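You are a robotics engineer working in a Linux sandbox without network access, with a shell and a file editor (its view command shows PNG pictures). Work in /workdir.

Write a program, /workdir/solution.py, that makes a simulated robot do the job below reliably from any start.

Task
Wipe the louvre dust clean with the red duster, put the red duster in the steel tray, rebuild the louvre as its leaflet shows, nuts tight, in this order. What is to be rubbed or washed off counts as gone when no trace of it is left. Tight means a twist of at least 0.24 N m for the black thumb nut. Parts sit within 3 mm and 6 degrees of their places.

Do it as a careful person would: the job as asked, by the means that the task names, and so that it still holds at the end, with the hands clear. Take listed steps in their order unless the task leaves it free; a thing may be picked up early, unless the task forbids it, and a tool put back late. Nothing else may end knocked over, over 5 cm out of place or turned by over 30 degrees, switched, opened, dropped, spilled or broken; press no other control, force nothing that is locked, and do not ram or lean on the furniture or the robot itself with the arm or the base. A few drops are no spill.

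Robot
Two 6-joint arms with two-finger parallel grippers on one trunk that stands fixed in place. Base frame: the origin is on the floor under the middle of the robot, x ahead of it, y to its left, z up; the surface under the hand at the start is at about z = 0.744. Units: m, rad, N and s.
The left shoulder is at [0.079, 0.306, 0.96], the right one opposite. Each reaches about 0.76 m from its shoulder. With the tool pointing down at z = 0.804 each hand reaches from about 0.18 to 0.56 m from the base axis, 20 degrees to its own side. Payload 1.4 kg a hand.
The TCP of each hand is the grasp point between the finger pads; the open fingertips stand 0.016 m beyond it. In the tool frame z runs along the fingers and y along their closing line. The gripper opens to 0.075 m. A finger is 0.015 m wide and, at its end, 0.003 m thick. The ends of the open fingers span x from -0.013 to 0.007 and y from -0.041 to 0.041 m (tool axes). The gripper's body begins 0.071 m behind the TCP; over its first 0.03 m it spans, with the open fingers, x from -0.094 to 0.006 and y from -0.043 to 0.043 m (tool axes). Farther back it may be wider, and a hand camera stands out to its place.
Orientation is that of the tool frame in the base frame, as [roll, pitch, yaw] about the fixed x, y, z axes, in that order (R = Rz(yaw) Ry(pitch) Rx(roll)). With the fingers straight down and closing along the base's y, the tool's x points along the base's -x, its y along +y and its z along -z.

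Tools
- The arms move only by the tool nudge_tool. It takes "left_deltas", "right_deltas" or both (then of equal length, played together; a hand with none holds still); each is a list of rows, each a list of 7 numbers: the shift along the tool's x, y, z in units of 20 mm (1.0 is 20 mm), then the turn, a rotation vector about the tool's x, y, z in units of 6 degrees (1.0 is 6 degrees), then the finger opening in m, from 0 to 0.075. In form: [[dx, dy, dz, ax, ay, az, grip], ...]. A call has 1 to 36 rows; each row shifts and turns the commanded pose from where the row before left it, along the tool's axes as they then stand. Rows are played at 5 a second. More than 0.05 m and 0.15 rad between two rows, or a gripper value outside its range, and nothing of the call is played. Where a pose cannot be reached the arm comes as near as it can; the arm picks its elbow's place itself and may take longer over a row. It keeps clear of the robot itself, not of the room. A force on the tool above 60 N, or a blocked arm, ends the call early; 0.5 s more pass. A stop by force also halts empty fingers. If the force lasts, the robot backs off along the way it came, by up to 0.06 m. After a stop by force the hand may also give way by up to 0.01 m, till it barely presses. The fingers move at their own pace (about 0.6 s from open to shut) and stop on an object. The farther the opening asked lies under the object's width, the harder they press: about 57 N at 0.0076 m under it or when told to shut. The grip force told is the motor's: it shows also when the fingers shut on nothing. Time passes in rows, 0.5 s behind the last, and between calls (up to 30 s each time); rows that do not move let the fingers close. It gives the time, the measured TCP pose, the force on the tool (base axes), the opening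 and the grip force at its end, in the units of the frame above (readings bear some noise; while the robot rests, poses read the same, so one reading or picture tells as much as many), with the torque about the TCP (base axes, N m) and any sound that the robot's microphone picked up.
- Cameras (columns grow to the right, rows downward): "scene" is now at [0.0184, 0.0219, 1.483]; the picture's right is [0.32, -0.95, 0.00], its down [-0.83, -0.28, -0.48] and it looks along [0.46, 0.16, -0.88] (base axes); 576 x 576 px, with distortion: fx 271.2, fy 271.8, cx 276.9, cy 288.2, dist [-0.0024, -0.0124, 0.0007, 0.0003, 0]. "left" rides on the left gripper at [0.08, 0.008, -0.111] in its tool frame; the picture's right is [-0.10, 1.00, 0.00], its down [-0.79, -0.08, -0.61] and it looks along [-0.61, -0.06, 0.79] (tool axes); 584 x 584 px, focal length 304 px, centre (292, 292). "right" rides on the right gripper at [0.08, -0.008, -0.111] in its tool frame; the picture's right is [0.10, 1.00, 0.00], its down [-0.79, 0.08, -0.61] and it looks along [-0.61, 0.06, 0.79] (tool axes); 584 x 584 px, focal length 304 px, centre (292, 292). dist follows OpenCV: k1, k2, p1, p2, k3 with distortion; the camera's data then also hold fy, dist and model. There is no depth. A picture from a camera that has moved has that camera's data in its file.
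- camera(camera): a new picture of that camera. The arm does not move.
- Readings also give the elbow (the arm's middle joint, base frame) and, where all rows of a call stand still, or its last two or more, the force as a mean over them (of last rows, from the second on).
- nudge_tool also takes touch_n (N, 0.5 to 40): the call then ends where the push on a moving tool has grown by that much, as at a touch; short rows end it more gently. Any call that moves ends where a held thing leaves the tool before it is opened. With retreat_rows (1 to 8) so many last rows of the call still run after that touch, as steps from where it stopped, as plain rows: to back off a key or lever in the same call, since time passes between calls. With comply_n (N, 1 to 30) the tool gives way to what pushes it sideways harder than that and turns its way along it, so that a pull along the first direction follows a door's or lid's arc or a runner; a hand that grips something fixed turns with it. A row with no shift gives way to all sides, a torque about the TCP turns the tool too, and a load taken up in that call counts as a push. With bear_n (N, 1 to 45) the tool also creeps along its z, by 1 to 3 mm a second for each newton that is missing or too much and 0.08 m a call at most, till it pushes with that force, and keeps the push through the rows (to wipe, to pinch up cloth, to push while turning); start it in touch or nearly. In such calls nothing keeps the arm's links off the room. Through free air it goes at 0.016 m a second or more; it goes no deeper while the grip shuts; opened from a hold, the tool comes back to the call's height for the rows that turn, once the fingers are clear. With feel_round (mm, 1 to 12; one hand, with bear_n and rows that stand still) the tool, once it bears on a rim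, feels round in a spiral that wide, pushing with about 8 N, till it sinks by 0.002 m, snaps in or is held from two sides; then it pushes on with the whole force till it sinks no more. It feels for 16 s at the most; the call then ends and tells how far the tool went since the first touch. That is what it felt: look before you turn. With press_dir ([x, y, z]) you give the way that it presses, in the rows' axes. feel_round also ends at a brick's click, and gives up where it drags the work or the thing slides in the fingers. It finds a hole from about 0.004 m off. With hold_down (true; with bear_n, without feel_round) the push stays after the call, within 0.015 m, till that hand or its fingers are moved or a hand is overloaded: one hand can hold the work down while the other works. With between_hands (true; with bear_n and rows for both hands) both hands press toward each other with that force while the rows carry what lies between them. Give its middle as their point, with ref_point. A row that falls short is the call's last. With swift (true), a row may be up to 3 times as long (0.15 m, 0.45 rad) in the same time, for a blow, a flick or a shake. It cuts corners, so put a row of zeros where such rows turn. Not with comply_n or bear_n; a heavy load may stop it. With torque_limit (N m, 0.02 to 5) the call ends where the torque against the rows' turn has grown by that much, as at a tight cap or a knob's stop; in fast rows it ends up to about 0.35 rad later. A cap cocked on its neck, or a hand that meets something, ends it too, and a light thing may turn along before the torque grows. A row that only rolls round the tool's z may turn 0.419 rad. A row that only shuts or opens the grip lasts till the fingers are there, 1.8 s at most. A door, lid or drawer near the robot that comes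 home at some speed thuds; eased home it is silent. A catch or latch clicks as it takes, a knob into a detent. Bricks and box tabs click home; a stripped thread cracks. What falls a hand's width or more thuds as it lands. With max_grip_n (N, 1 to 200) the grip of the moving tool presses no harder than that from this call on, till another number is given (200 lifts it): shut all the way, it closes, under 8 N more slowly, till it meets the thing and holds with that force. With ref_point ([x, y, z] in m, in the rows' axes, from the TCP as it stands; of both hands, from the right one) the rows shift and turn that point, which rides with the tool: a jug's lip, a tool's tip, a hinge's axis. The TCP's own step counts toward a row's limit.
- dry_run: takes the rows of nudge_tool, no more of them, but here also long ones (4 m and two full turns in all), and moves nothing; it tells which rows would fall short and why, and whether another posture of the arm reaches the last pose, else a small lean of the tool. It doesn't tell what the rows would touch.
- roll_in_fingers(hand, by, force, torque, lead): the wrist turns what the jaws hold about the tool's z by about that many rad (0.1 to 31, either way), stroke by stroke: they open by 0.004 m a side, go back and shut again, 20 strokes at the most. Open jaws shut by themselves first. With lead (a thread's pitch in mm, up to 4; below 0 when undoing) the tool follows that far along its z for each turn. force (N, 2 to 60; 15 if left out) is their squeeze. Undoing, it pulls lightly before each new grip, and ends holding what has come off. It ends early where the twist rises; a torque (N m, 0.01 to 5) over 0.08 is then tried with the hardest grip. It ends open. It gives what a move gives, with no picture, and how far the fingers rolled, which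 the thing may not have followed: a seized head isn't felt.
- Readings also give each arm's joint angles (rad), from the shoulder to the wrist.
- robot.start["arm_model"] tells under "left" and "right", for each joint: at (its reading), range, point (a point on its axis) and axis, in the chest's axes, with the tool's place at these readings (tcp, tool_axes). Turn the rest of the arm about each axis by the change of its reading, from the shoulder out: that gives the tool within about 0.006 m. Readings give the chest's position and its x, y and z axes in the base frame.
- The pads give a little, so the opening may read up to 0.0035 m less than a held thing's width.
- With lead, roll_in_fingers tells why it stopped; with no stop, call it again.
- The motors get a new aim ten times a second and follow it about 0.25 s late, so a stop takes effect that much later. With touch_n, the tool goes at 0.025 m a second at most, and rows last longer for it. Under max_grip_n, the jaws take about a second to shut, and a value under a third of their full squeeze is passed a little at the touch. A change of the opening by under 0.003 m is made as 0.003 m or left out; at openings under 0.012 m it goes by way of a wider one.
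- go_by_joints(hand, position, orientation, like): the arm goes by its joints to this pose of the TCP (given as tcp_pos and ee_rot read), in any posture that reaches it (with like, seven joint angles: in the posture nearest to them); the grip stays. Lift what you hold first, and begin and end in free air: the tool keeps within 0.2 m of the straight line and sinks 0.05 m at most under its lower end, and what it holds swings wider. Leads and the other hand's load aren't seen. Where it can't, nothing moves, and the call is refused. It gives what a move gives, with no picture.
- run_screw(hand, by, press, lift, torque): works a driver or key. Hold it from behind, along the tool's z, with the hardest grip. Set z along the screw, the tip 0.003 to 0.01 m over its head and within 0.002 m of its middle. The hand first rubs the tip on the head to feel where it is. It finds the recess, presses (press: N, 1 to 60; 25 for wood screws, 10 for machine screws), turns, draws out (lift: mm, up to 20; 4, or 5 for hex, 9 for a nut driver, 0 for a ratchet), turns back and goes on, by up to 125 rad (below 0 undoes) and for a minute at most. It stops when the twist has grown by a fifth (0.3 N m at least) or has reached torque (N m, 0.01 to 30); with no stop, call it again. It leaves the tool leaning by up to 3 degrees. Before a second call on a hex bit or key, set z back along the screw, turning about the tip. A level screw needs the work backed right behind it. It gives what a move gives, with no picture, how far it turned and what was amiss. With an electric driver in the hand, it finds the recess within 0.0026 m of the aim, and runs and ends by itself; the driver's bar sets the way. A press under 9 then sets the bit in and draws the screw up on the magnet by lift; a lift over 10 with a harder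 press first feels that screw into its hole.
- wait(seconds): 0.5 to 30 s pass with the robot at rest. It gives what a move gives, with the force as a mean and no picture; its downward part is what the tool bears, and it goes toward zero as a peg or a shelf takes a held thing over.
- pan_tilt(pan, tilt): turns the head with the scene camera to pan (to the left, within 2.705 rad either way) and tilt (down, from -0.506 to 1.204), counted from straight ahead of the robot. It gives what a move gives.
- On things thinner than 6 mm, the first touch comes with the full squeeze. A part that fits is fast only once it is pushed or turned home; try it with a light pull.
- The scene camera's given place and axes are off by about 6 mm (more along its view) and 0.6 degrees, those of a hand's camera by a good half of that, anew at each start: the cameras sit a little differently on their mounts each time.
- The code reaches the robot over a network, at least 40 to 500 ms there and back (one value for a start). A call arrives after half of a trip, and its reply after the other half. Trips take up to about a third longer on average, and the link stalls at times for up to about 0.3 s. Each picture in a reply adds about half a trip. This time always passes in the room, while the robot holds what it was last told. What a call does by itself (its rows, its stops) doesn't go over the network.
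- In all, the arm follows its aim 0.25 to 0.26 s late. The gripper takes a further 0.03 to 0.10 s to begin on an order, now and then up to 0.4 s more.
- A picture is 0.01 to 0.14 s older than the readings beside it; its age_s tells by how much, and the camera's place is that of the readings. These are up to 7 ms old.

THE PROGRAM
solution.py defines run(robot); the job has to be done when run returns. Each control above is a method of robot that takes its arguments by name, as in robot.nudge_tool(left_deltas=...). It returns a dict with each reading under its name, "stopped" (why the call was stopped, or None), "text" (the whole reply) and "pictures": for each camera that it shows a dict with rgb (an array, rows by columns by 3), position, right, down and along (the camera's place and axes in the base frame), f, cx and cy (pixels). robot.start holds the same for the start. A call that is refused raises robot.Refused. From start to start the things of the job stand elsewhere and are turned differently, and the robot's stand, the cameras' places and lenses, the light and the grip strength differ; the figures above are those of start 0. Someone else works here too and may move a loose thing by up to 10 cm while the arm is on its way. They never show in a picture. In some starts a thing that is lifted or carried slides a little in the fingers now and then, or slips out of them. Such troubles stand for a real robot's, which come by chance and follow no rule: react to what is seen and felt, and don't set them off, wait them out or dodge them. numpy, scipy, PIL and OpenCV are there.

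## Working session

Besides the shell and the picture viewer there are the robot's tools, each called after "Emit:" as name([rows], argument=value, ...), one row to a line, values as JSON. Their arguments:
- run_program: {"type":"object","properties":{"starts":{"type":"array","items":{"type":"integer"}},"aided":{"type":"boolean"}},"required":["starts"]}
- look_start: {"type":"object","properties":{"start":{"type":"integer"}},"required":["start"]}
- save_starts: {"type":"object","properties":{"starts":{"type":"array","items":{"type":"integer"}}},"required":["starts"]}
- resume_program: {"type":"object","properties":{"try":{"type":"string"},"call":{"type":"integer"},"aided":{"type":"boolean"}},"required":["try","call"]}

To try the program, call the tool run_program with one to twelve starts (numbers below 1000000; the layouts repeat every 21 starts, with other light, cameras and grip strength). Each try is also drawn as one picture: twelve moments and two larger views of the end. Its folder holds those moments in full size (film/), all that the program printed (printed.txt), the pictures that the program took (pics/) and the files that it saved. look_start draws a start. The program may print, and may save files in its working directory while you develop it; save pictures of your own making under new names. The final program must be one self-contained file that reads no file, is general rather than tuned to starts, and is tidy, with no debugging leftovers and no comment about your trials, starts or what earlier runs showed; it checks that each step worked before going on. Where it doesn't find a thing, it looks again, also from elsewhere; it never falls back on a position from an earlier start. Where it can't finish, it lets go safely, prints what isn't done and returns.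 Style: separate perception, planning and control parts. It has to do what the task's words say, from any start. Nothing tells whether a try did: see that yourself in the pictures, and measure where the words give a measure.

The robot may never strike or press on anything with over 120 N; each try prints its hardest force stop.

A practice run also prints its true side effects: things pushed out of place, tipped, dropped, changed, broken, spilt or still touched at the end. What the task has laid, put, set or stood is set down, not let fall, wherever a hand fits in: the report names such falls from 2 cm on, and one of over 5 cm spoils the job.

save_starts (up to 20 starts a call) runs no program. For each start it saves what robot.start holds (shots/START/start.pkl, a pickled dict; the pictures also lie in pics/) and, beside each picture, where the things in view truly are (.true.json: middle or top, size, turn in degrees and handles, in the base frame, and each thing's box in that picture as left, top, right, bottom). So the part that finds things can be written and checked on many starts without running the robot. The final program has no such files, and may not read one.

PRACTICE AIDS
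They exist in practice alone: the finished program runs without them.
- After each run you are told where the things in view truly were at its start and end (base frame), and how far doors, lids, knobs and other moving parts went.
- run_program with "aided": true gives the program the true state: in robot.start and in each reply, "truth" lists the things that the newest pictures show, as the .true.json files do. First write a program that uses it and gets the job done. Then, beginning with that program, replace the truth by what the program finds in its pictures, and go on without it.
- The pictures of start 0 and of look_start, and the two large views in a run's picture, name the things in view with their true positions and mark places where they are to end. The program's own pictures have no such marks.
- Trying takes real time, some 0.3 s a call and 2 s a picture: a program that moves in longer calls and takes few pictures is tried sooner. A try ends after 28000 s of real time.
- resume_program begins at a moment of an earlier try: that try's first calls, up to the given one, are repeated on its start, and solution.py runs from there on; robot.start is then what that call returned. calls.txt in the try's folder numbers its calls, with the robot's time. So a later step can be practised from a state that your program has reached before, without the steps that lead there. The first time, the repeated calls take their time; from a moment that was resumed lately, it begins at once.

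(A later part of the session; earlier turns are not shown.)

```bash
cd /workdir && cp -r src /tmp/src_039 && cp -r src keep/src_039 && cd dev && cat > /tmp/e1.py <<'E'
import sys;sys.path.insert(0,'/workdir/dev')
from ed import *
sub('65',
('''HOVER = 0.06
''','''HOVER = 0.06
AWKWARD = 20
'''),
('''            costs = here.min(0) + there.min(0)''','''            if thing.part is NUT and not rough:
                stretched = norm((place_of(ends) - place_of(arm.calibration.root))[..., :2]) > 0.52
                there += AWKWARD * stretched + AWKWARD * (not on_table(thing.place))
            costs = here.min(0) + there.min(0)'''),
('''    """The best way for one arm to take a thing so that it can be set down at one of the goals."""
''','''    """The best way for one arm to take a thing so that it can be set down at one of the goals.

    It is awkward to fit a nut with a stretched arm, or one that may have lain aslant.
    """
'''),
('''def stopovers(room, arms, part, goals):
    """Places where a part can be put down on its way, and from which a hand gets it to one of the goals."""''',
'''def stopovers(room, arms, part, goals, limit=np.inf):
    """Places where a part can be put down on its way, and from which a hand gets it to one of the goals at less than this cost."""'''),
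('''    return [place for place in places if np.isfinite(best_grasp(room, arms, [Thing(part, place, astray=True)], goals).cost)]
''','''    costs = [best_grasp(room, arms, [Thing(part, place, astray=True)], goals).cost for place in places]
    return [place for place, cost in zip(places, costs) if cost < min(limit, min(costs) + AWKWARD / 2)]
'''))
sub('50',('''class Thing:''','''def on_table(place):
    """Whether a nut at this place lies flat on the table."""
    return place[2, 3] < TABLE + NUT.size[2] + 0.005


class Thing:'''))
sub('80',('not (part is NUT and place[2, 3] < TABLE + 0.018)','not (part is NUT and on_table(place))'))
sub('85',
('thing.part is not NUT or self.grasp.goal[2, 3] > TABLE + 0.018','not (thing.part is NUT and on_table(self.grasp.goal))'),
('''        places = stopovers(self.room, arms, part, goals) if np.isinf(plan.cost) else []
        if places:
            plan = best_grasp(self.room, arms, things, places, rough=True)
''','''        places = stopovers(self.room, arms, part, goals, direct.cost - AWKWARD / 2) if direct.cost > AWKWARD else []
        if places:
            plan = min(direct, best_grasp(self.room, arms, things, places, rough=True), key=lambda grasp: grasp.cost)
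'''),
('''            return BarLayer(arm, self.grasp.goal, self.in_hand).lay_in()
''','''            return BarLayer(arm, self.grasp.goal, self.in_hand).lay_in()
'''),
('''        if not self.work_in(entering, point, seat):
''','''        if seat.part is NUT:
            return NutSetter(arm, entering, point).set_on() and self.holding
        if not self.work_in(entering, point, seat):
'''),
('home = raised(entering, seat.rest - 0.003)','home = raised(entering, -0.003)'),
('for reach in (0, 0.004) if seat.part is NUT else (0, 0.004, 0.007):','for reach in (0, 0.004, 0.007):'),
('return norm(miss[:2]) < (0.006 if seat.part is NUT else 0.009) and miss[2] > seat.rest - 0.003','return norm(miss[:2]) < 0.009 and miss[2] > -0.003'),
('''    def look_closely(self, plan):''','''    def is_held_back(self):
        """Whether the hand was stopped by a nut that has caught its thread."""
        if not (self.holding and self.grasp.thing.part is NUT and self.grasp.arm.stopped):
            return False
        return norm(place_of(self.grasp.arm.tool @ self.in_hand) - place_of(self.grasp.goal)) < 0.015

    def look_closely(self, plan):'''),
('''class NutDriver:''','''class NutSetter:
    """Finds the stud with the nut's hole. The nut clings to the stud's top, so it hops from spot to spot and is seldom rubbed."""

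    SPOTS = np.vstack([(0, 0), circle(0.0016, count=6)[[0, 3, 1, 4, 2, 5]], circle(0.003, count=12)[[0, 6, 1, 7, 11, 5, 2, 8, 10, 4, 3, 9]]])
    HOP = np.array([22, 25, 27, 27, 26, 24, 22, 20, 18]) * MM
    ON_STUD = 0.0025, 0.0088

    def __init__(self, arm, tool, point):
        self.arm, self.tool, self.point = arm, tool, point

    def miss(self):
        return (apply(self.arm.tool, [self.point]) - apply(self.tool, [self.point]))[0]

    def sinks_at(self, spot, height=0.004):
        self.arm.press(shifted(self.tool, np.r_[spot, height]))
        return self.miss()[2] < self.ON_STUD[1]

    def hop_to(self, spot):
        arm, tools = self.arm, raised(shifted(self.tool, np.r_[spot, 0]), self.HOP)
        rows = arm.led(np.array([raised(arm.tool, 0.006), *tools]))
        rows[1:] = np.where(arm.ROCKING, arm.calibration.joints(tools) + np.outer(arm.SETTLING, arm.ROCKING), rows[1:])
        arm.play(rows)

    def seek(self):
        """Brings the nut over one spot after the other."""
        yield self.SPOTS[0]
        for spots in np.split(self.SPOTS[1:], 3):
            for spot in spots:
                self.hop_to(spot)
                yield spot
            self.arm.comb(raised(self.tool, self.miss()[2] + 0.001), self.point, 0.004)
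            yield self.miss()[:2]

    def set_on(self):
        """Tells whether the nut has sunk onto the stud, and not beside it."""
        if not any(self.sinks_at(spot) for spot in self.seek()):
            return False
        return self.sinks_at(self.miss()[:2], 0.001) and self.miss()[2] > self.ON_STUD[0] and norm(self.miss()[:2]) < 0.006


class NutDriver:'''))
sub('90',
('best_grasp(self.room, arms, [nut], [nut.place]).cost < 2, self.STRIP_GOALS[0])','best_grasp(self.room, arms, [nut], [nut.place], rough=True).cost < 2, self.STRIP_GOALS[0])'),
('''        if self.fitter.grasp and not self.fitter.holding:
''','''        if self.fitter.is_held_back():
            self.fitter.release()
        if self.fitter.grasp and not self.fitter.holding:
'''))
sub('dev/t35.py',('[nut.place]).cost<2','[nut.place],rough=True).cost<2'))
sub('dev/job.py',("_H={}\n","""_H={}
wrap_method(NutSetter,'sinks_at',lambda s,r,*a:_H.__setitem__('pk',_H.get('pk',0)+1))
wrap_method(NutSetter,'set_on',lambda s,r:LOG('in',r,'nut',(s.miss()@_H['job'].fitter.grasp.goal[:3,:3]*1000).round(1),'pecks',_H.pop('pk')-1))
"""))
E
python /tmp/e1.py && python build.py lib && grep -n -A4 "^def circle\|^def raised\|^def shifted" lib.py; cat dv.py; ls ../keep | tr '\n' ' '
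```

```text
63:def shifted(T, shift):
64-    return pose(shift) @ T
65-
66-
67:def raised(T, height):
68-    return shifted(T, np.multiply.outer(height, UP))
69-
70-
71-def twist(vector):
--
198:def circle(radius, middle=(0, 0), count=24):
199-    angles = np.arange(count) * 2 * np.pi / count
200-    return middle + radius * np.c_[np.cos(angles), np.sin(angles)]
201-
202-
import subprocess,sys,pickle,glob,json,time
subprocess.run([sys.executable,'/workdir/dev/build.py','lib'])
from lib import *
from snaps import sheet,load
np.set_printoptions(precision=2,suppress=True,linewidth=200)
def shot(i):
    s=pickle.load(open(f'/workdir/shots/{i}/start.pkl','rb'));T={}
    for f in glob.glob(f'/workdir/shots/{i}/pics/*.true.json'):
        d=json.load(open(f))
        for t in (d if isinstance(d,list) else d.get('things',d)): T[(t['name'],tuple(t.get('centre') or t['top']))]=t
    s['truth']=list(T.values());return s
def true_frame(truth):
    d=[t for t in truth if t['name']=='louvre dust']
    if not d: return None
    d=d[0];return flat_pose(*d['centre'],wrap((d['yaw']+90)*DEG,np.pi))@pose([-0.135,0,-0.0005])
def dots(img,pic,points,col=(255,0,0),sc=1,r=12):
    for u,v in pic.project(points):
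        if abs(u)<2000 and abs(v)<2000: cv2.circle(img,(int(((u+.5)*sc-.5)*16),int(((v+.5)*sc-.5)*16)),r,col,-1,cv2.LINE_AA,4)
    return img
def canvas(pic,sc=1,blind=False):
    o=np.clip(pic.raw,0,255)
    if blind: o=o+(pic.blind[...,None]>0)*np.array([0,0,60])
    return cv2.resize(np.clip(o,0,255).astype(np.uint8),None,fx=sc,fy=sc,interpolation=cv2.INTER_CUBIC)
def show_fit(img,f,col=(255,0,0),sc=1):
    P=apply(f.pivot,f.points);return dots(img,f.picture,P[f.picture.shows(P)],col,sc)
from PIL import Image
def rawpic(run,n):
    d=json.load(open(f'/workdir/runs/{run}/pics/{n}.json'));d['rgb']=np.array(Image.open(f'/workdir/runs/{run}/pics/{n}.png').convert('RGB'));return d
rd=lambda r,h:pose(r[h+'_tcp_pos'],Rotation.from_euler('xyz',r[h+'_ee_rot']).as_matrix())
def wires(img,pic,lines,col=(255,0,0),sc=1):
    for L in lines: cv2.polylines(img,[(((pic.project(np.array(L))+.5)*sc-.5)*16).astype(np.int32)],False,col,1,cv2.LINE_AA,4)
    return img
def boxlines(b):
    c=b.corners();return [c[[i,j]] for i in range(8) for j in range(i+1,8) if bin(i^j).count('1')==1]
def rundir(run): return glob.glob(f'/workdir/runs/{run}')[0].split('/')[-1]
def data(run):
    d=pickle.load(open(f'/workdir/runs/{rundir(run)}/data.pkl','rb'))
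    fs=[f.split('/')[-1][:-4] for f in glob.glob(f'/workdir/runs/{rundir(run)}/pics/*.png')];fs=sorted((f for f in fs if int(f.split('_')[0])),key=lambda f:int(f.split('_')[0]))
    live=[r for r in d['pics'] if r['n']]
    fs=fs[-len(live):]
    for r,f in zip(live,fs): r['file']=f
    d['pics']=[r for r in live if 'file' in r];return d
def getpic(run,rec):
    p=Picture(rawpic(rundir(run),rec['file']));p.camera=rec['camera'];p.blind=np.unpackbits(rec['blind'])[:np.prod(rec['shape'])].reshape(rec['shape']);p.balance(rec['white']);return p
def label(o,t): cv2.putText(o,str(t),(4,18),0,0.6,(255,255,0),2);return o
def state(run,n):
    import lib
    class U(pickle.Unpickler):
        def persistent_load(s,k): return None if k=='ROBOT' else eval(k,vars(lib))
    return U(open(f'/workdir/runs/{rundir(run)}/state{n}.pkl','rb')).load()[0]
PARTS={p.name:p for p in (VANE,BAR,STRIP,NUT,TRAY,DUSTER)}
def room_at(d,r):
    room=Room(d['base']);room.table=d['table']
    for m,h in d['leaflet']: b=Box(m,2*h);b.middle=m;room.leaflet.append(b)
    for n,T,f in r['things']:
        t=Thing(PARTS[n],T,f);room.things.append(t)
    return room
exec(open('/workdir/dev/compat.py').read())
017_start0 017_start13 019_start0 019_start13 019_start4 019_start9 020_start1 020_start10 020_start12 020_start13 020_start2 020_start3 020_start4 020_start5 020_start6 020_start7 020_start8 020_start9 022_start14 022_start15 022_start16 022_start17 022_start18 022_start24 022_start25 022_start26 022_start27 022_start28 022_start30 022_start31 023_start42 023_start43 023_start44 023_start45 023_start50 023_start51 023_start52 023_start53 023_start56 023_start57 023_start60 023_start61 026_start63 026_start64 026_start65 026_start67 026_start68 026_start69 026_start70 026_start72 026_start74 026_start78 026_start79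 026_start80 027_start46 027_start47 027_start48 027_start49 027_start54 027_start58 027_start59 027_start76 027_start84 027_start97 031_start100 031_start101 031_start34 031_start46 031_start47 031_start49 031_start54 031_start55 031_start58 031_start59 031_start76 031_start97 032_start105 032_start106 032_start107 032_start108 032_start109 032_start110 032_start111 032_start112 032_start113 032_start114 033_start115 033_start116 033_start117 033_start118 033_start119 033_start120 033_start123 033_start124 033_start127 033_start129 033_start131 033_start133 039_start112 039_start115 039_start117 039_start118 039_start131 039_start134 039_start135 039_start136 039_start137 039_start138 039_start139 039_start140 src_039 
```

```bash
cd /workdir/dev && time python t35.py '03[139]_*' 2>&1 | tail -40
```

```text
multiprocessing.pool.RemoteTraceback: 
"""
Traceback (most recent call last):
  File "/workdir/dev/t35.py", line 41, in one
    o,t=move(j,th,[goal]) if th else ('',None)
        ~~~~^^^^^^^^^^^^^
  File "/workdir/dev/t35.py", line 16, in move
    try: p,direct=j.fitter.plan(things,goals)
                  ~~~~~~~~~~~~~^^^^^^^^^^^^^^
  File "/workdir/dev/lib.py", line 2175, in plan
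    direct = plan = best_grasp(self.room, arms, things, goals)
                    ~~~~~~~~~~^^^^^^^^^^^^^^^^^^^^^^^^^^^^^^^^
  File "/workdir/dev/lib.py", line 1484, in best_grasp
    return min((Grasp(room, arm, thing, goals, rough) for arm in arms for thing in things),
  File "/workdir/dev/lib.py", line 1484, in <genexpr>
    return min((Grasp(room, arm, thing, goals, rough) for arm in arms for thing in things),
                ~~~~~^^^^^^^^^^^^^^^^^^^^^^^^^^^^^^^^
  File "/workdir/dev/lib.py", line 1460, in __init__
    goals = (np.array(goals)[:, None] @ grip.turns).reshape(-1, 4, 4)
             ~~~~~~~~~~~~~~~~~~~~~~~~~^~~~~~~~~~~~
ValueError: matmul: Input operand 1 has a mismatch in its core dimension 0, with gufunc signature (n?,k),(k,m?)->(n?,m?) (size 4 is different from 1)
"""

The above exception was the direct cause of the following exception:

Traceback (most recent call last):
  File "/workdir/dev/t35.py", line 50, in <module>
    for l in pool.imap(one,runs): print(l,flush=True)
             ~~~~~~~~~^^^^^^^^^^
ValueError: matmul: Input operand 1 has a mismatch in its core dimension 0, with gufunc signature (n?,k),(k,m?)->(n?,m?) (size 4 is different from 1)
real	0m3.821s
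user	0m6.361s
sys	0m0.147s
```

```bash
cd /workdir/dev && sed -i "s/part,goal=(NUT,st\[2\]) if st\[1\]=='screw_on' else st\[2:\]/part,goal=st[2:]/" t35.py && time python t35.py '03[139]_*' 2>&1 | tail -40
```

```text
1/127 
3/129 o:s, v4:FAIL n4:d
4/46 s1:s, n1:21 n2:s, n3:d n4:ds,
5/131 v4:FAIL s2:s,5
5/47 
5/131 s2:s,5
7/133 n2:s,
7/49 n2:s,
7/112 n2:s,
8/134 v4:FAIL
9/135 s2:s,
10/115 tb:s,
10/136 tb:s,
10/115 tb:s,
11/137 v4:FAIL
11/116 v4:FAIL
12/117 n2:s,21 n4:s,
12/138 n2:s,21 n4:s,
12/54 n2:s,21 n4:s,
12/117 n2:s,21 n4:s,
13/76 rake7:- n4:s,
13/34 rake7:- n4:s,
13/118 rake8:- n4:s,
13/118 rake8:- n4:s,
13/139 rake7:- n4:s,
13/55 rake7:- n4:s,
13/97 rake8:- n4:s,
14/140 v1:FAIL
14/119 v4:FAIL
15/120 n2:s,
16/58 
16/100 
17/59 n4:s,
17/101 n4:s,
18/123 n2:s,
19/124 
real	2m32.458s
user	4m32.002s
sys	0m2.420s
```

```bash
cd /workdir && python dev/build.py log.py job.py && python -c "import ast;ast.parse(open('solution.py').read())" && echo ok
```

```text
ok
```

Emit:
run_program(starts=[138,141,142,143,144,145,147,148,149,150,151,153], aided=true)

```text
start 138: the program ran to its end; ended at 1581 s after 807 calls; force stops 0; side effects: none; picture: runs/043_start138/film.png
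truly, at the start (base frame, m): red duster middle [0.709, -0.143, 0.751], its own corners [[0.623, -0.098, 0.769], [0.692, -0.176, 0.74], [0.661, -0.212, 0.736], [0.731, -0.139, 0.736]], 27% lying open; louvre dust middle [0.599, 0.078, 0.772], turned -79.0 degrees; steel tray top [0.547, -0.408, 0.739], turned -88.0 degrees; washed vane middle [0.419, 0.366, 0.756], turned -91.0 degrees; washed vane middle [0.419, 0.34, 0.756], turned -91.0 degrees; washed vane middle [0.419, 0.314, 0.756], turned -91.0 degrees; washed vane middle [0.418, 0.288, 0.756], turned -91.0 degrees; washed vane middle [0.418, 0.262, 0.756], turned -91.0 degrees; washed vane middle [0.474, -0.19, 0.756], turned -73.0 degrees; washed vane middle [0.482, -0.215, 0.756], turned -73.0 degrees; washed vane middle [0.489, -0.24, 0.756], turned -73.0 degrees; washed vane middle [0.496, -0.265, 0.756], turned -73.0 degrees; tie bar middle [0.681, 0.174, 0.743], turned 116.0 degrees; trim strip middle [0.434, 0.521, 0.75], turned 9.0 degrees; trim strip middle [0.444, 0.462, 0.75], turned 9.0 degrees; black thumb nut middle [0.472, 0.02, 0.741], turned 100.0 degrees
truly, at the end (base frame, m): red duster middle [0.541, -0.407, 0.754], its own corners [[0.508, -0.386, 0.74], [0.486, -0.4, 0.741], [0.465, -0.399, 0.741], [0.559, -0.448, 0.744]], 20% lying open; steel tray top [0.547, -0.408, 0.739], turned -88.0 degrees; washed vane middle [0.447, 0.162, 0.758], turned -79.0 degrees; washed vane middle [0.453, 0.135, 0.758], turned -79.0 degrees; washed vane middle [0.469, 0.053, 0.758], turned -79.0 degrees; washed vane middle [0.458, 0.107, 0.758], turned -79.0 degrees; washed vane middle [0.464, 0.08, 0.758], turned -79.0 degrees; washed vane middle [0.473, 0.025, 0.758], turned -79.0 degrees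; washed vane middle [0.478, -0.003, 0.758], turned -79.0 degrees; washed vane middle [0.484, -0.03, 0.758], turned -79.0 degrees; washed vane middle [0.491, -0.057, 0.758], turned -79.0 degrees; tie bar middle [0.467, 0.053, 0.772], turned 101.0 degrees; trim strip middle [0.383, 0.034, 0.774], turned -79.0 degrees; trim strip middle [0.554, 0.068, 0.774], turned -79.0 degrees; black thumb nut middle [0.353, 0.18, 0.783], turned 115.0 degrees; black thumb nut middle [0.583, -0.076, 0.783], turned -84.0 degrees

start 141: the program ran to its end; ended at 1714 s after 700 calls; force stops 0; side effects: none; picture: runs/043_start141/film.png
truly, at the start (base frame, m): red duster middle [0.576, -0.249, 0.751], its own corners [[0.498, -0.22, 0.75], [0.544, -0.289, 0.739], [0.586, -0.342, 0.749], [0.663, -0.223, 0.743]], 43% lying open; louvre dust middle [0.493, 0.041, 0.775], turned -80.0 degrees; washed vane middle [0.289, 0.339, 0.759], turned -83.0 degrees; washed vane middle [0.292, 0.313, 0.759], turned -83.0 degrees; washed vane middle [0.295, 0.287, 0.759], turned -83.0 degrees; washed vane middle [0.298, 0.261, 0.759], turned -83.0 degrees; washed vane middle [0.302, 0.235, 0.759], turned -83.0 degrees; washed vane middle [0.372, -0.215, 0.759], turned -87.0 degrees; washed vane middle [0.373, -0.241, 0.759], turned -87.0 degrees; washed vane middle [0.375, -0.267, 0.759], turned -87.0 degrees; washed vane middle [0.376, -0.293, 0.759], turned -87.0 degrees; tie bar middle [0.602, 0.007, 0.746], turned -87.0 degrees; trim strip middle [0.338, 0.461, 0.753], turned 10.0 degrees; trim strip middle [0.348, 0.402, 0.753], turned 10.0 degrees; black thumb nut middle [0.446, 0.553, 0.745], turned 157.0 degrees; black thumb nut middle [0.242, 0.511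, 0.745], turned 172.0 degrees
truly, at the end (base frame, m): red duster middle [0.501, -0.439, 0.757], its own corners [[0.48, -0.376, 0.748], [0.47, -0.45, 0.753], [0.486, -0.474, 0.744], [0.579, -0.41, 0.744]], 34% lying open; steel tray top [0.495, -0.445, 0.742], turned -98.0 degrees; washed vane middle [0.344, 0.13, 0.761], turned -80.0 degrees; washed vane middle [0.349, 0.101, 0.761], turned -80.0 degrees; washed vane middle [0.353, 0.074, 0.761], turned -80.0 degrees; washed vane middle [0.358, 0.047, 0.761], turned -80.0 degrees; washed vane middle [0.361, 0.019, 0.761], turned -80.0 degrees; washed vane middle [0.366, -0.009, 0.761], turned -80.0 degrees; washed vane middle [0.372, -0.036, 0.761], turned -80.0 degrees; washed vane middle [0.376, -0.064, 0.761], turned -80.0 degrees; washed vane middle [0.38, -0.092, 0.761], turned -80.0 degrees; tie bar middle [0.361, 0.018, 0.775], turned -81.0 degrees; trim strip middle [0.276, 0.003, 0.777], turned -81.0 degrees; trim strip middle [0.448, 0.032, 0.777], turned -81.0 degrees; black thumb nut middle [0.3, -0.142, 0.787], turned 27.0 degrees; black thumb nut middle [0.251, 0.15, 0.787], turned 82.0 degrees

start 142: the program ran to its end; ended at 1498 s after 650 calls; force stops 0; side effects: none; picture: runs/043_start142/film.png
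truly, at the start (base frame, m): red duster middle [0.573, -0.163, 0.747], its own corners [[0.571, -0.092, 0.749], [0.545, -0.074, 0.739], [0.567, -0.151, 0.734], [0.64, -0.246, 0.734]], 33% lying open; louvre dust middle [0.51, 0.211, 0.77], turned -93.0 degrees; steel tray top [0.421, -0.268, 0.737], turned -85.0 degrees; washed vane middle [0.402, 0.545, 0.754], turned -89.0 degrees; washed vane middle [0.403, 0.519, 0.754], turned -89.0 degrees; washed vane middle [0.403, 0.493, 0.754], turned -89.0 degrees; washed vane middle [0.404, 0.467, 0.754], turned -89.0 degrees; washed vane middle [0.405, 0.441, 0.754], turned -89.0 degrees; washed vane middle [0.339, -0.008, 0.754], turned -92.0 degrees; washed vane middle [0.337, -0.034, 0.754], turned -92.0 degrees; washed vane middle [0.336, -0.06, 0.754], turned -92.0 degrees; washed vane middle [0.335, -0.086, 0.754], turned -92.0 degrees; tie bar middle [0.629, 0.16, 0.741], turned 86.0 degrees; trim strip middle [0.446, 0.694, 0.748], turned 5.0 degrees; trim strip middle [0.451, 0.634, 0.748], turned 5.0 degrees; black thumb nut middle [0.632, 0.388, 0.74], turned 86.0 degrees
truly, at the end (base frame, m): red duster middle [0.452, -0.259, 0.753], its own corners [[0.452, -0.222, 0.754], [0.447, -0.209, 0.738], [0.437, -0.223, 0.738], [0.433, -0.327, 0.759]], 17% lying open; steel tray top [0.421, -0.268, 0.737], turned -85.0 degrees; washed vane middle [0.385, 0.331, 0.756], turned -93.0 degrees; washed vane middle [0.384, 0.303, 0.756], turned -93.0 degrees; washed vane middle [0.381, 0.275, 0.756], turned -93.0 degrees; washed vane middle [0.38, 0.247, 0.756], turned -93.0 degrees; washed vane middle [0.379, 0.219, 0.756], turned -93.0 degrees; washed vane middle [0.376, 0.192, 0.756], turned -93.0 degrees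; washed vane middle [0.375, 0.164, 0.756], turned -93.0 degrees; washed vane middle [0.374, 0.136, 0.756], turned -93.0 degrees; washed vane middle [0.372, 0.108, 0.756], turned -93.0 degrees; tie bar middle [0.378, 0.22, 0.77], turned 86.0 degrees; trim strip middle [0.29, 0.224, 0.772], turned -94.0 degrees; trim strip middle [0.466, 0.213, 0.772], turned -93.0 degrees; black thumb nut middle [0.282, 0.077, 0.782], turned -14.0 degrees; black thumb nut middle [0.474, 0.362, 0.782], turned 81.0 degrees

start 143: the program ran to its end; ended at 1451 s after 729 calls; force stops 0; side effects: none; picture: runs/043_start143/film.png
truly, at the start (base frame, m): red duster middle [0.592, -0.354, 0.757], its own corners [[0.52, -0.311, 0.756], [0.553, -0.388, 0.745], [0.584, -0.448, 0.755], [0.682, -0.345, 0.749]], 43% lying open; louvre dust middle [0.563, -0.054, 0.781], turned -91.0 degrees; steel tray top [0.464, -0.512, 0.748], turned -127.0 degrees; washed vane middle [0.426, 0.269, 0.765], turned -102.0 degrees; washed vane middle [0.42, 0.243, 0.765], turned -102.0 degrees; washed vane middle [0.415, 0.218, 0.765], turned -102.0 degrees; washed vane middle [0.409, 0.192, 0.765], turned -102.0 degrees; washed vane middle [0.404, 0.167, 0.765], turned -102.0 degrees; washed vane middle [0.418, -0.277, 0.765], turned -84.0 degrees; washed vane middle [0.421, -0.303, 0.765], turned -84.0 degrees; washed vane middle [0.423, -0.329, 0.765], turned -84.0 degrees; washed vane middle [0.426, -0.354, 0.765], turned -84.0 degrees; tie bar middle [0.615, -0.129, 0.752], turned -91.0 degrees; trim strip middle [0.474, 0.405, 0.759], turned -1.0 degrees; trim strip middle [0.473, 0.345, 0.759], turned -1.0 degrees; black thumb nut middle [0.417, 0.015, 0.751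], turned 46.0 degrees
truly, at the end (base frame, m): red duster middle [0.473, -0.509, 0.764], its own corners [[0.467, -0.432, 0.751], [0.384, -0.485, 0.752], [0.43, -0.551, 0.752], [0.549, -0.493, 0.755]], 32% lying open; steel tray top [0.464, -0.512, 0.748], turned -127.0 degrees; washed vane middle [0.433, 0.06, 0.767], turned -91.0 degrees; washed vane middle [0.433, 0.032, 0.767], turned -91.0 degrees; washed vane middle [0.432, 0.004, 0.767], turned -91.0 degrees; washed vane middle [0.432, -0.024, 0.767], turned -91.0 degrees; washed vane middle [0.431, -0.052, 0.767], turned -91.0 degrees; washed vane middle [0.43, -0.08, 0.767], turned -91.0 degrees; washed vane middle [0.43, -0.108, 0.767], turned -91.0 degrees; washed vane middle [0.429, -0.136, 0.767], turned -91.0 degrees; washed vane middle [0.428, -0.164, 0.767], turned -91.0 degrees; tie bar middle [0.43, -0.053, 0.781], turned -91.0 degrees; trim strip middle [0.344, -0.051, 0.783], turned -91.0 degrees; trim strip middle [0.518, -0.055, 0.783], turned -91.0 degrees; black thumb nut middle [0.515, -0.202, 0.793], turned 9.0 degrees; black thumb nut middle [0.346, 0.098, 0.793], turned -167.0 degrees

start 144: the program ran to its end; ended at 1502 s after 719 calls; force stops 0; side effects: none; picture: runs/043_start144/film.png
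truly, at the start (base frame, m): red duster middle [0.616, -0.228, 0.756], its own corners [[0.695, -0.256, 0.748], [0.601, -0.295, 0.745], [0.63, -0.303, 0.746], [0.685, -0.233, 0.751]], 33% lying open; louvre dust middle [0.468, 0.055, 0.781], turned -79.0 degrees; steel tray top [0.516, -0.437, 0.748], turned -85.0 degrees; washed vane middle [0.307, 0.353, 0.765], turned -74.0 degrees; washed vane middle [0.315, 0.328, 0.765], turned -74.0 degrees; washed vane middle [0.322, 0.303, 0.765], turned -74.0 degrees; washed vane middle [0.329, 0.278, 0.765], turned -74.0 degrees; washed vane middle [0.336, 0.253, 0.765], turned -74.0 degrees; washed vane middle [0.36, -0.208, 0.765], turned -79.0 degrees; washed vane middle [0.365, -0.233, 0.765], turned -79.0 degrees; washed vane middle [0.37, -0.259, 0.765], turned -79.0 degrees; washed vane middle [0.375, -0.284, 0.765], turned -79.0 degrees; tie bar middle [0.56, 0.04, 0.752], turned 119.0 degrees; trim strip middle [0.323, 0.518, 0.759], turned 23.0 degrees; trim strip middle [0.346, 0.462, 0.759], turned 23.0 degrees; black thumb nut middle [0.295, 0.048, 0.751], turned 170.0 degrees
truly, at the end (base frame, m): red duster middle [0.517, -0.426, 0.763], its own corners [[0.541, -0.463, 0.749], [0.466, -0.436, 0.749], [0.506, -0.5, 0.75], [0.596, -0.427, 0.751]], 24% lying open; steel tray top [0.516, -0.437, 0.748], turned -85.0 degrees; washed vane middle [0.316, 0.139, 0.767], turned -79.0 degrees; washed vane middle [0.322, 0.111, 0.767], turned -79.0 degrees; washed vane middle [0.328, 0.083, 0.767], turned -79.0 degrees; washed vane middle [0.333, 0.056, 0.767], turned -79.0 degrees; washed vane middle [0.339, 0.029, 0.767], turned -79.0 degrees; washed vane middle [0.344, 0.001, 0.767], turned -79.0 degrees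; washed vane middle [0.348, -0.026, 0.767], turned -79.0 degrees; washed vane middle [0.353, -0.054, 0.767], turned -79.0 degrees; washed vane middle [0.361, -0.081, 0.767], turned -79.0 degrees; tie bar middle [0.337, 0.029, 0.781], turned 101.0 degrees; trim strip middle [0.423, 0.045, 0.783], turned -79.0 degrees; trim strip middle [0.252, 0.01, 0.783], turned -79.0 degrees; black thumb nut middle [0.281, -0.134, 0.793], turned 108.0 degrees; black thumb nut middle [0.394, 0.191, 0.793], turned -15.0 degrees

start 145: the program ran to its end; ended at 1554 s after 720 calls; force stops 0; side effects: none; picture: runs/043_start145/film.png
truly, at the start (base frame, m): red duster middle [0.576, 0.027, 0.745], its own corners [[0.504, 0.051, 0.736], [0.484, -0.009, 0.733], [0.534, -0.027, 0.732], [0.598, 0.059, 0.732]], 35% lying open; louvre dust middle [0.476, 0.282, 0.767], turned -87.0 degrees; steel tray top [0.402, -0.204, 0.735], turned -95.0 degrees; washed vane middle [0.302, 0.601, 0.752], turned -87.0 degrees; washed vane middle [0.304, 0.575, 0.752], turned -87.0 degrees; washed vane middle [0.305, 0.549, 0.752], turned -87.0 degrees; washed vane middle [0.306, 0.523, 0.752], turned -87.0 degrees; washed vane middle [0.307, 0.497, 0.752], turned -87.0 degrees; washed vane middle [0.309, 0.042, 0.752], turned -94.0 degrees; washed vane middle [0.307, 0.016, 0.752], turned -94.0 degrees; washed vane middle [0.305, -0.01, 0.752], turned -94.0 degrees; washed vane middle [0.303, -0.035, 0.752], turned -94.0 degrees; tie bar middle [0.555, 0.228, 0.739], turned -92.0 degrees; trim strip middle [0.433, 0.754, 0.746], turned 15.0 degrees; trim strip middle [0.449, 0.696, 0.746], turned 15.0 degrees; black thumb nut middle [0.495, 0.559, 0.737], turned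 -74.0 degrees
truly, at the end (base frame, m): red duster middle [0.413, -0.202, 0.751], its own corners [[0.367, -0.134, 0.736], [0.334, -0.17, 0.736], [0.39, -0.173, 0.736], [0.483, -0.208, 0.742]], 24% lying open; steel tray top [0.402, -0.204, 0.735], turned -95.0 degrees; washed vane middle [0.338, 0.387, 0.754], turned -87.0 degrees; washed vane middle [0.34, 0.359, 0.754], turned -87.0 degrees; washed vane middle [0.341, 0.331, 0.754], turned -87.0 degrees; washed vane middle [0.342, 0.303, 0.754], turned -87.0 degrees; washed vane middle [0.343, 0.275, 0.754], turned -87.0 degrees; washed vane middle [0.345, 0.248, 0.754], turned -87.0 degrees; washed vane middle [0.346, 0.22, 0.754], turned -87.0 degrees; washed vane middle [0.348, 0.192, 0.754], turned -87.0 degrees; washed vane middle [0.349, 0.164, 0.754], turned -87.0 degrees; tie bar middle [0.342, 0.276, 0.768], turned -87.0 degrees; trim strip middle [0.255, 0.27, 0.77], turned -87.0 degrees; trim strip middle [0.43, 0.279, 0.77], turned -88.0 degrees; black thumb nut middle [0.437, 0.132, 0.779], turned -149.0 degrees; black thumb nut middle [0.248, 0.419, 0.779], turned -69.0 degrees

start 147: the program ran to its end; ended at 1392 s after 692 calls; force stops 0; side effects: none; picture: runs/043_start147/film.png
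truly, at the start (base frame, m): red duster middle [0.542, -0.106, 0.755], its own corners [[0.494, 0.003, 0.748], [0.482, -0.106, 0.744], [0.627, -0.159, 0.745], [0.552, -0.115, 0.749]], 45% lying open; louvre dust middle [0.522, 0.227, 0.78], turned -97.0 degrees; steel tray top [0.347, -0.193, 0.748], turned -98.0 degrees; washed vane middle [0.418, 0.567, 0.765], turned -102.0 degrees; washed vane middle [0.413, 0.541, 0.765], turned -102.0 degrees; washed vane middle [0.408, 0.516, 0.765], turned -102.0 degrees; washed vane middle [0.402, 0.49, 0.765], turned -102.0 degrees; washed vane middle [0.397, 0.465, 0.765], turned -102.0 degrees; washed vane middle [0.319, 0.019, 0.765], turned -104.0 degrees; washed vane middle [0.313, -0.006, 0.765], turned -104.0 degrees; washed vane middle [0.307, -0.032, 0.765], turned -104.0 degrees; washed vane middle [0.3, -0.057, 0.765], turned -104.0 degrees; tie bar middle [0.592, 0.211, 0.752], turned -95.0 degrees; trim strip middle [0.558, 0.709, 0.759], turned 4.0 degrees; trim strip middle [0.562, 0.649, 0.759], turned 4.0 degrees; black thumb nut middle [0.422, 0.317, 0.75], turned 9.0 degrees
truly, at the end (base frame, m): red duster middle [0.335, -0.189, 0.762], its own corners [[0.343, -0.125, 0.749], [0.315, -0.17, 0.749], [0.353, -0.246, 0.749], [0.413, -0.217, 0.758]], 24% lying open; washed vane middle [0.404, 0.354, 0.767], turned -97.0 degrees; washed vane middle [0.4, 0.326, 0.767], turned -97.0 degrees; washed vane middle [0.398, 0.299, 0.767], turned -97.0 degrees; washed vane middle [0.394, 0.27, 0.767], turned -97.0 degrees; washed vane middle [0.391, 0.243, 0.767], turned -97.0 degrees; washed vane middle [0.388, 0.215, 0.767], turned -97.0 degrees; washed vane middle [0.384, 0.187, 0.767], turned -97.0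 degrees; washed vane middle [0.381, 0.16, 0.767], turned -97.0 degrees; washed vane middle [0.378, 0.132, 0.767], turned -97.0 degrees; tie bar middle [0.39, 0.244, 0.781], turned -97.0 degrees; trim strip middle [0.304, 0.252, 0.783], turned -97.0 degrees; trim strip middle [0.478, 0.232, 0.783], turned -97.0 degrees; black thumb nut middle [0.495, 0.38, 0.792], turned 32.0 degrees; black thumb nut middle [0.321, 0.4, 0.792], turned 107.0 degrees; black thumb nut middle [0.286, 0.106, 0.792], turned 37.0 degrees

start 148: the program ran to its end; ended at 1501 s after 757 calls; force stops 0; side effects: none; picture: runs/043_start148/film.png
truly, at the start (base frame, m): red duster middle [0.685, 0.097, 0.742], its own corners [[0.643, 0.042, 0.739], [0.676, 0.103, 0.766], [0.673, 0.021, 0.742], [0.683, 0.042, 0.735]], 32% lying open; louvre dust middle [0.542, 0.354, 0.768], turned -79.0 degrees; steel tray top [0.553, -0.125, 0.735], turned -79.0 degrees; washed vane middle [0.331, 0.639, 0.752], turned -81.0 degrees; washed vane middle [0.335, 0.613, 0.752], turned -81.0 degrees; washed vane middle [0.339, 0.588, 0.752], turned -81.0 degrees; washed vane middle [0.343, 0.562, 0.752], turned -81.0 degrees; washed vane middle [0.348, 0.536, 0.752], turned -81.0 degrees; washed vane middle [0.422, 0.084, 0.752], turned -78.0 degrees; washed vane middle [0.427, 0.059, 0.752], turned -78.0 degrees; washed vane middle [0.433, 0.034, 0.752], turned -78.0 degrees; washed vane middle [0.438, 0.008, 0.752], turned -78.0 degrees; tie bar middle [0.609, 0.365, 0.739], turned -82.0 degrees; trim strip middle [0.436, 0.828, 0.746], turned 28.0 degrees; trim strip middle [0.464, 0.775, 0.746], turned 28.0 degrees; black thumb nut middle [0.4, 0.3, 0.738], turned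 -63.0 degrees
truly, at the end (base frame, m): red duster middle [0.566, -0.123, 0.746], its own corners [[0.554, -0.174, 0.742], [0.576, -0.116, 0.744], [0.57, -0.188, 0.752], [0.586, -0.162, 0.742]], 27% lying open; steel tray top [0.553, -0.125, 0.735], turned -79.0 degrees; washed vane middle [0.39, 0.438, 0.754], turned -79.0 degrees; washed vane middle [0.397, 0.411, 0.754], turned -79.0 degrees; washed vane middle [0.402, 0.383, 0.754], turned -79.0 degrees; washed vane middle [0.407, 0.356, 0.754], turned -79.0 degrees; washed vane middle [0.413, 0.328, 0.754], turned -79.0 degrees; washed vane middle [0.418, 0.301, 0.754], turned -79.0 degrees; washed vane middle [0.424, 0.273, 0.754], turned -79.0 degrees; washed vane middle [0.429, 0.246, 0.754], turned -79.0 degrees; washed vane middle [0.434, 0.218, 0.754], turned -79.0 degrees; tie bar middle [0.411, 0.329, 0.768], turned 101.0 degrees; trim strip middle [0.327, 0.31, 0.77], turned 101.0 degrees; trim strip middle [0.499, 0.344, 0.77], turned -79.0 degrees; black thumb nut middle [0.527, 0.2, 0.78], turned -86.0 degrees; black thumb nut middle [0.469, 0.49, 0.78], turned -179.0 degrees

start 149: the program ran to its end; ended at 1272 s after 648 calls; force stops 0; side effects: none; picture: runs/043_start149/film.png
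truly, at the start (base frame, m): red duster middle [0.462, -0.153, 0.757], its own corners [[0.42, -0.145, 0.744], [0.385, -0.18, 0.746], [0.424, -0.19, 0.744], [0.46, -0.218, 0.746]], 24% lying open; louvre dust middle [0.52, 0.177, 0.78], turned -101.0 degrees; steel tray top [0.315, -0.273, 0.747], turned -117.0 degrees; washed vane middle [0.473, 0.514, 0.764], turned -103.0 degrees; washed vane middle [0.467, 0.489, 0.764], turned -103.0 degrees; washed vane middle [0.461, 0.463, 0.764], turned -103.0 degrees; washed vane middle [0.455, 0.438, 0.764], turned -103.0 degrees; washed vane middle [0.449, 0.413, 0.764], turned -103.0 degrees; washed vane middle [0.309, -0.025, 0.764], turned -97.0 degrees; washed vane middle [0.305, -0.051, 0.764], turned -97.0 degrees; washed vane middle [0.302, -0.077, 0.764], turned -97.0 degrees; washed vane middle [0.299, -0.102, 0.764], turned -97.0 degrees; tie bar middle [0.605, 0.143, 0.751], turned -75.0 degrees; trim strip middle [0.52, 0.625, 0.758], turned -11.0 degrees; trim strip middle [0.509, 0.566, 0.758], turned -11.0 degrees; black thumb nut middle [0.594, 0.676, 0.75], turned 3.0 degrees
truly, at the end (base frame, m): red duster middle [0.325, -0.273, 0.76], its own corners [[0.286, -0.25, 0.748], [0.249, -0.261, 0.753], [0.287, -0.293, 0.751], [0.319, -0.317, 0.748]], 23% lying open; steel tray top [0.315, -0.273, 0.747], turned -117.0 degrees; washed vane middle [0.41, 0.312, 0.766], turned -101.0 degrees; washed vane middle [0.404, 0.284, 0.766], turned -101.0 degrees; washed vane middle [0.399, 0.257, 0.766], turned -101.0 degrees; washed vane middle [0.394, 0.229, 0.766], turned -101.0 degrees; washed vane middle [0.389, 0.202, 0.766], turned -101.0 degrees; washed vane middle [0.384, 0.174, 0.766], turned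 -101.0 degrees; washed vane middle [0.379, 0.147, 0.766], turned -101.0 degrees; washed vane middle [0.374, 0.119, 0.766], turned -101.0 degrees; washed vane middle [0.369, 0.092, 0.766], turned -101.0 degrees; tie bar middle [0.388, 0.203, 0.78], turned -101.0 degrees; trim strip middle [0.475, 0.185, 0.782], turned -100.0 degrees; trim strip middle [0.303, 0.217, 0.782], turned -101.0 degrees; black thumb nut middle [0.275, 0.072, 0.792], turned -110.0 degrees; black thumb nut middle [0.447, 0.04, 0.792], turned 63.0 degrees

start 150: the program ran to its end; ended at 1653 s after 818 calls; force stops 0; side effects: none; picture: runs/043_start150/film.png
truly, at the start (base frame, m): red duster middle [0.584, -0.137, 0.752], its own corners [[0.556, -0.087, 0.735], [0.531, -0.121, 0.736], [0.544, -0.148, 0.74], [0.638, -0.158, 0.738]], 32% lying open; louvre dust middle [0.538, 0.184, 0.771], turned -100.0 degrees; steel tray top [0.366, -0.254, 0.738], turned -96.0 degrees; washed vane middle [0.454, 0.519, 0.755], turned -99.0 degrees; washed vane middle [0.45, 0.493, 0.755], turned -99.0 degrees; washed vane middle [0.446, 0.468, 0.755], turned -99.0 degrees; washed vane middle [0.442, 0.442, 0.755], turned -99.0 degrees; washed vane middle [0.437, 0.416, 0.755], turned -99.0 degrees; washed vane middle [0.334, -0.007, 0.755], turned -96.0 degrees; washed vane middle [0.331, -0.033, 0.755], turned -96.0 degrees; washed vane middle [0.329, -0.058, 0.755], turned -96.0 degrees; washed vane middle [0.326, -0.084, 0.755], turned -96.0 degrees; tie bar middle [0.591, 0.113, 0.742], turned -108.0 degrees; trim strip middle [0.529, 0.632, 0.749], turned -18.0 degrees; trim strip middle [0.51, 0.575, 0.749], turned -18.0 degrees; black thumb nut middle [0.639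, 0.458, 0.741], turned -106.0 degrees
truly, at the end (base frame, m): red duster middle [0.362, -0.271, 0.757], its own corners [[0.347, -0.246, 0.739], [0.336, -0.239, 0.741], [0.365, -0.264, 0.743], [0.446, -0.269, 0.754]], 22% lying open; steel tray top [0.366, -0.254, 0.738], turned -96.0 degrees; washed vane middle [0.429, 0.318, 0.757], turned -101.0 degrees; washed vane middle [0.424, 0.29, 0.757], turned -100.0 degrees; washed vane middle [0.419, 0.263, 0.757], turned -100.0 degrees; washed vane middle [0.414, 0.235, 0.757], turned -100.0 degrees; washed vane middle [0.408, 0.207, 0.757], turned -100.0 degrees; washed vane middle [0.403, 0.18, 0.757], turned -100.0 degrees; washed vane middle [0.398, 0.153, 0.757], turned -100.0 degrees; washed vane middle [0.393, 0.125, 0.757], turned -100.0 degrees; washed vane middle [0.388, 0.098, 0.757], turned -100.0 degrees; tie bar middle [0.408, 0.207, 0.771], turned -100.0 degrees; trim strip middle [0.322, 0.224, 0.773], turned -101.0 degrees; trim strip middle [0.494, 0.192, 0.773], turned -101.0 degrees; black thumb nut middle [0.467, 0.047, 0.783], turned -167.0 degrees; black thumb nut middle [0.295, 0.078, 0.783], turned -49.0 degrees

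start 151: the program ran to its end; ended at 1478 s after 764 calls; force stops 0; side effects: none; picture: runs/043_start151/film.png
truly, at the start (base frame, m): red duster middle [0.557, -0.414, 0.752], its own corners [[0.574, -0.343, 0.751], [0.588, -0.407, 0.742], [0.666, -0.46, 0.744], [0.535, -0.357, 0.752]], 34% lying open; louvre dust middle [0.581, -0.15, 0.778], turned -101.0 degrees; steel tray top [0.362, -0.579, 0.745], turned -88.0 degrees; washed vane middle [0.489, 0.201, 0.762], turned -101.0 degrees; washed vane middle [0.484, 0.176, 0.762], turned -101.0 degrees; washed vane middle [0.479, 0.15, 0.762], turned -101.0 degrees; washed vane middle [0.474, 0.125, 0.762], turned -101.0 degrees; washed vane middle [0.469, 0.099, 0.762], turned -101.0 degrees; washed vane middle [0.361, -0.34, 0.762], turned -107.0 degrees; washed vane middle [0.354, -0.365, 0.762], turned -107.0 degrees; washed vane middle [0.346, -0.39, 0.762], turned -107.0 degrees; washed vane middle [0.339, -0.415, 0.762], turned -107.0 degrees; tie bar middle [0.644, -0.225, 0.749], turned -87.0 degrees; trim strip middle [0.61, 0.288, 0.756], turned -11.0 degrees; trim strip middle [0.598, 0.229, 0.756], turned -11.0 degrees; black thumb nut middle [0.379, 0.069, 0.748], turned 94.0 degrees
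truly, at the end (base frame, m): red duster middle [0.369, -0.566, 0.761], its own corners [[0.411, -0.543, 0.746], [0.386, -0.526, 0.746], [0.441, -0.563, 0.747], [0.368, -0.512, 0.773]], 24% lying open; steel tray top [0.362, -0.579, 0.745], turned -88.0 degrees; washed vane middle [0.473, -0.015, 0.764], turned -101.0 degrees; washed vane middle [0.467, -0.042, 0.764], turned -101.0 degrees; washed vane middle [0.461, -0.07, 0.764], turned -101.0 degrees; washed vane middle [0.455, -0.097, 0.764], turned -101.0 degrees; washed vane middle [0.45, -0.124, 0.764], turned -101.0 degrees; washed vane middle [0.446, -0.152, 0.764], turned -101.0 degrees; washed vane middle [0.441, -0.179, 0.764], turned -101.0 degrees; washed vane middle [0.435, -0.207, 0.764], turned -101.0 degrees; washed vane middle [0.43, -0.235, 0.764], turned -101.0 degrees; tie bar middle [0.45, -0.125, 0.778], turned -101.0 degrees; trim strip middle [0.536, -0.142, 0.78], turned -101.0 degrees; trim strip middle [0.366, -0.108, 0.78], turned -101.0 degrees; black thumb nut middle [0.565, 0.004, 0.794], turned -12.0 degrees; black thumb nut middle [0.336, -0.253, 0.79], turned 60.0 degrees

start 153: the program ran to its end; ended at 1555 s after 754 calls; force stops 0; side effects: none; picture: runs/043_start153/film.png
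truly, at the start (base frame, m): red duster middle [0.533, -0.454, 0.756], its own corners [[0.594, -0.426, 0.737], [0.458, -0.475, 0.737], [0.512, -0.526, 0.738], [0.527, -0.385, 0.74]], 28% lying open; louvre dust middle [0.54, -0.12, 0.773], turned -97.0 degrees; steel tray top [0.346, -0.575, 0.74], turned -109.0 degrees; washed vane middle [0.419, 0.227, 0.757], turned -93.0 degrees; washed vane middle [0.418, 0.201, 0.757], turned -93.0 degrees; washed vane middle [0.417, 0.175, 0.757], turned -93.0 degrees; washed vane middle [0.415, 0.149, 0.757], turned -93.0 degrees; washed vane middle [0.414, 0.123, 0.757], turned -93.0 degrees; washed vane middle [0.337, -0.334, 0.757], turned -94.0 degrees; washed vane middle [0.336, -0.36, 0.757], turned -94.0 degrees; washed vane middle [0.334, -0.386, 0.757], turned -94.0 degrees; washed vane middle [0.332, -0.412, 0.757], turned -94.0 degrees; tie bar middle [0.598, -0.135, 0.744], turned -103.0 degrees; trim strip middle [0.6, 0.343, 0.751], turned -6.0 degrees; trim strip middle [0.593, 0.283, 0.751], turned -6.0 degrees; black thumb nut middle [0.388, -0.04, 0.743], turned 30.0 degrees
truly, at the end (base frame, m): red duster middle [0.36, -0.58, 0.755], its own corners [[0.422, -0.595, 0.744], [0.329, -0.537, 0.741], [0.3, -0.6, 0.743], [0.378, -0.535, 0.744]], 24% lying open; steel tray top [0.346, -0.575, 0.74], turned -109.0 degrees; washed vane middle [0.423, 0.007, 0.759], turned -97.0 degrees; washed vane middle [0.419, -0.02, 0.759], turned -97.0 degrees; washed vane middle [0.415, -0.048, 0.759], turned -97.0 degrees; washed vane middle [0.412, -0.076, 0.759], turned -97.0 degrees; washed vane middle [0.408, -0.104, 0.759], turned -97.0 degrees; washed vane middle [0.405, -0.131, 0.759], turned -97.0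 degrees; washed vane middle [0.401, -0.159, 0.759], turned -97.0 degrees; washed vane middle [0.398, -0.187, 0.759], turned -97.0 degrees; washed vane middle [0.394, -0.215, 0.759], turned -97.0 degrees; tie bar middle [0.408, -0.104, 0.773], turned -97.0 degrees; trim strip middle [0.321, -0.093, 0.775], turned -98.0 degrees; trim strip middle [0.496, -0.114, 0.775], turned -97.0 degrees; black thumb nut middle [0.34, 0.054, 0.785], turned 43.0 degrees; black thumb nut middle [0.302, -0.239, 0.785], turned 48.0 degrees
```

```bash
cd /workdir && cp -r runs/043_* keep/; ./sm 043 | sed -E 's/ (v[2-9]|parts|tray|reach|off)@[0-9]+//g' | cut -c1-900 | grep -v '^$'; for d in runs/043_*; do echo -n "${d: -3} "; grep -E '\] in (True|False) nut|driven' $d/log.txt | sed -E 's/.*in (T|F).* nut \[(.*)\] pecks (.*)/\1\3/; s/.*driven (T|F).* (T[0-9]+)$/\1\2/' | tr '\n' ' '; echo; done; df -h /workdir | tail -1
```

```text
043_start138 <18 drag right [210.2 -244.5 -22> <57 !duster does not lie inside> opening@74 v1@126 bar@372 <397 !tie bar nogo> s1@428 <436 MOVED strip [60 397] by [-6> <436 LOST strip 0.0 [55 407 44]> <436 !LEFT TOOL> <444 HUNT strip [55 407.5 0 -1.9]> s2@487 n1@518 n2@578 n3@662 n4@719 <734 held UNSEEN fit 15/33/44 [0> finish@806 <807 END t 1581.0 real 2186 left> 
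043_start141 opening@48 v1@82 <197 LOST vane 0.0 [3 -2 8]> <197 !LEFT TOOL> bar@308 <331 !tie bar nogo> s1@360 s2@391 n1@428 n2@489 n3@586 n4@646 finish@699 <700 END t 1713.5 real 2202 left> 
043_start142 opening@43 v1@87 <146 MOVED vane [22 256] by [0 -> <146 MOVED vane [25 230] by [0 -> bar@323 s1@360 s2@391 n1@422 n2@481 n3@537 n4@594 finish@649 <650 END t 1497.5 real 1877 left> 
043_start143 opening@48 v1@72 bar@319 <343 !tie bar nogo> s1@405 s2@451 n1@488 n2@541 n3@597 n4@656 finish@728 <729 END t 1451.2 real 1836 left> 
043_start144 opening@48 v1@100 bar@342 s1@379 s2@418 n1@449 n2@503 n3@588 <594 MOVED nut [240 199] by [3 1> <596 !fingers did not get nut> <604 HUNT nut [220.8 138.6 -24.6> <656 REFUSED go_by_joints it foun> n4@660 finish@717 <718 END t 1502.3 real 2061 left> 
043_start145 opening@52 v1@94 bar@323 s1@359 <389 !strip nogo> s2@423 n1@468 n2@532 n3@599 n4@658 finish@719 <720 END t 1553.4 real 2039 left> 
043_start147 <27 MOVED nut [29 79] by [2 7 0> opening@42 v1@66 bar@307 s1@344 s2@383 <422 !strip nogo> n1@453 n2@512 n3@577 n4@634 finish@691 <692 END t 1392.1 real 1744 left> 
043_start148 opening@46 v1@88 bar@325 s1@362 s2@404 <454 HUNT strip [-87.5 0 6 90 ] (> <454 !strip unseen> <466 HUNT strip [-87.5 0 6 90 ] (> n1@497 n2@551 n3@633 n4@695 finish@756 <757 END t 1500.5 real 2075 left> 
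043_start149 opening@47 v1@53 <87 MOVED vane [17 246] by [0 -> <87 MOVED vane [15 220] by [0 -> bar@285 s1@321 s2@355 n1@390 n2@465 n3@527 n4@589 finish@647 <648 END t 1272.0 real 1878 left> 
043_start150 opening@49 v1@121 bar@344 <372 !tie bar nogo> s1@437 s2@470 <515 HUNT strip [-87.5 0 6 90 ] (> <515 !strip unseen> <527 HUNT strip [-87.5 0 6 90 ] (> n1@560 n2@616 n3@682 n4@740 <743 drag left [246.5 368.1 -17 ]> <756 drag left [235.1 353.9 -15.2> finish@817 <818 END t 1652.7 real 1988 left> 
043_start151 opening@72 v1@78 bar@337 s1@374 s2@437 n1@469 n2@523 n3@617 <621 drag left [195.6 170.2 -17 ]> n4@681 <681 ROUTE GAP 0.7> <684 drag left [150.4 581.6 -18.5> <688 ROUTE GAP 2.1> finish@763 <764 END t 1477.9 real 1992 left> 
043_start153 <31 ROUTE GAP 1.1> opening@48 v1@90 bar@345 <367 !tie bar nogo> s1@433 s2@468 n1@501 n2@560 n3@615 n4@672 <675 drag right [274.5 35.8 -14.4> <687 drag right [253.4 21 -13.7]> finish@753 <754 END t 1555.1 real 2265 left> 
138 T1 TT47 T1 TT49 T1 TT49 T4 TT51 
141 T1 TT49 T4 TT59 T1 TT47 T1 TT49 
142 T1 TT60 T1 TT48 T1 TT71 T1 TT48 
143 T1 TT48 T1 TT47 T1 TT49 T1 TT50 
144 T1 TT56 T1 TT54 T1 TT60 T1 TT64 
145 T5 TT63 T6 TT55 T1 TT54 T2 TT57 
147 T1 TT51 T4 TT49 T1 TT52 T1 TT46 
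148 T1 TT59 T1 TT72 T1 TT59 T4 TT53 
149 T1 TT55 T2 TT47 T2 TT59 T1 TT51 
150 T1 TT49 T6 TT66 T1 TT54 T1 TT59 
151 T3 TT61 T1 TT51 T1 TT68 T1 TT65 
153 T1 TT51 T1 TT53 T1 TT58 T4 TT63 
/dev/vda        252G   18G   64G  22% /
```

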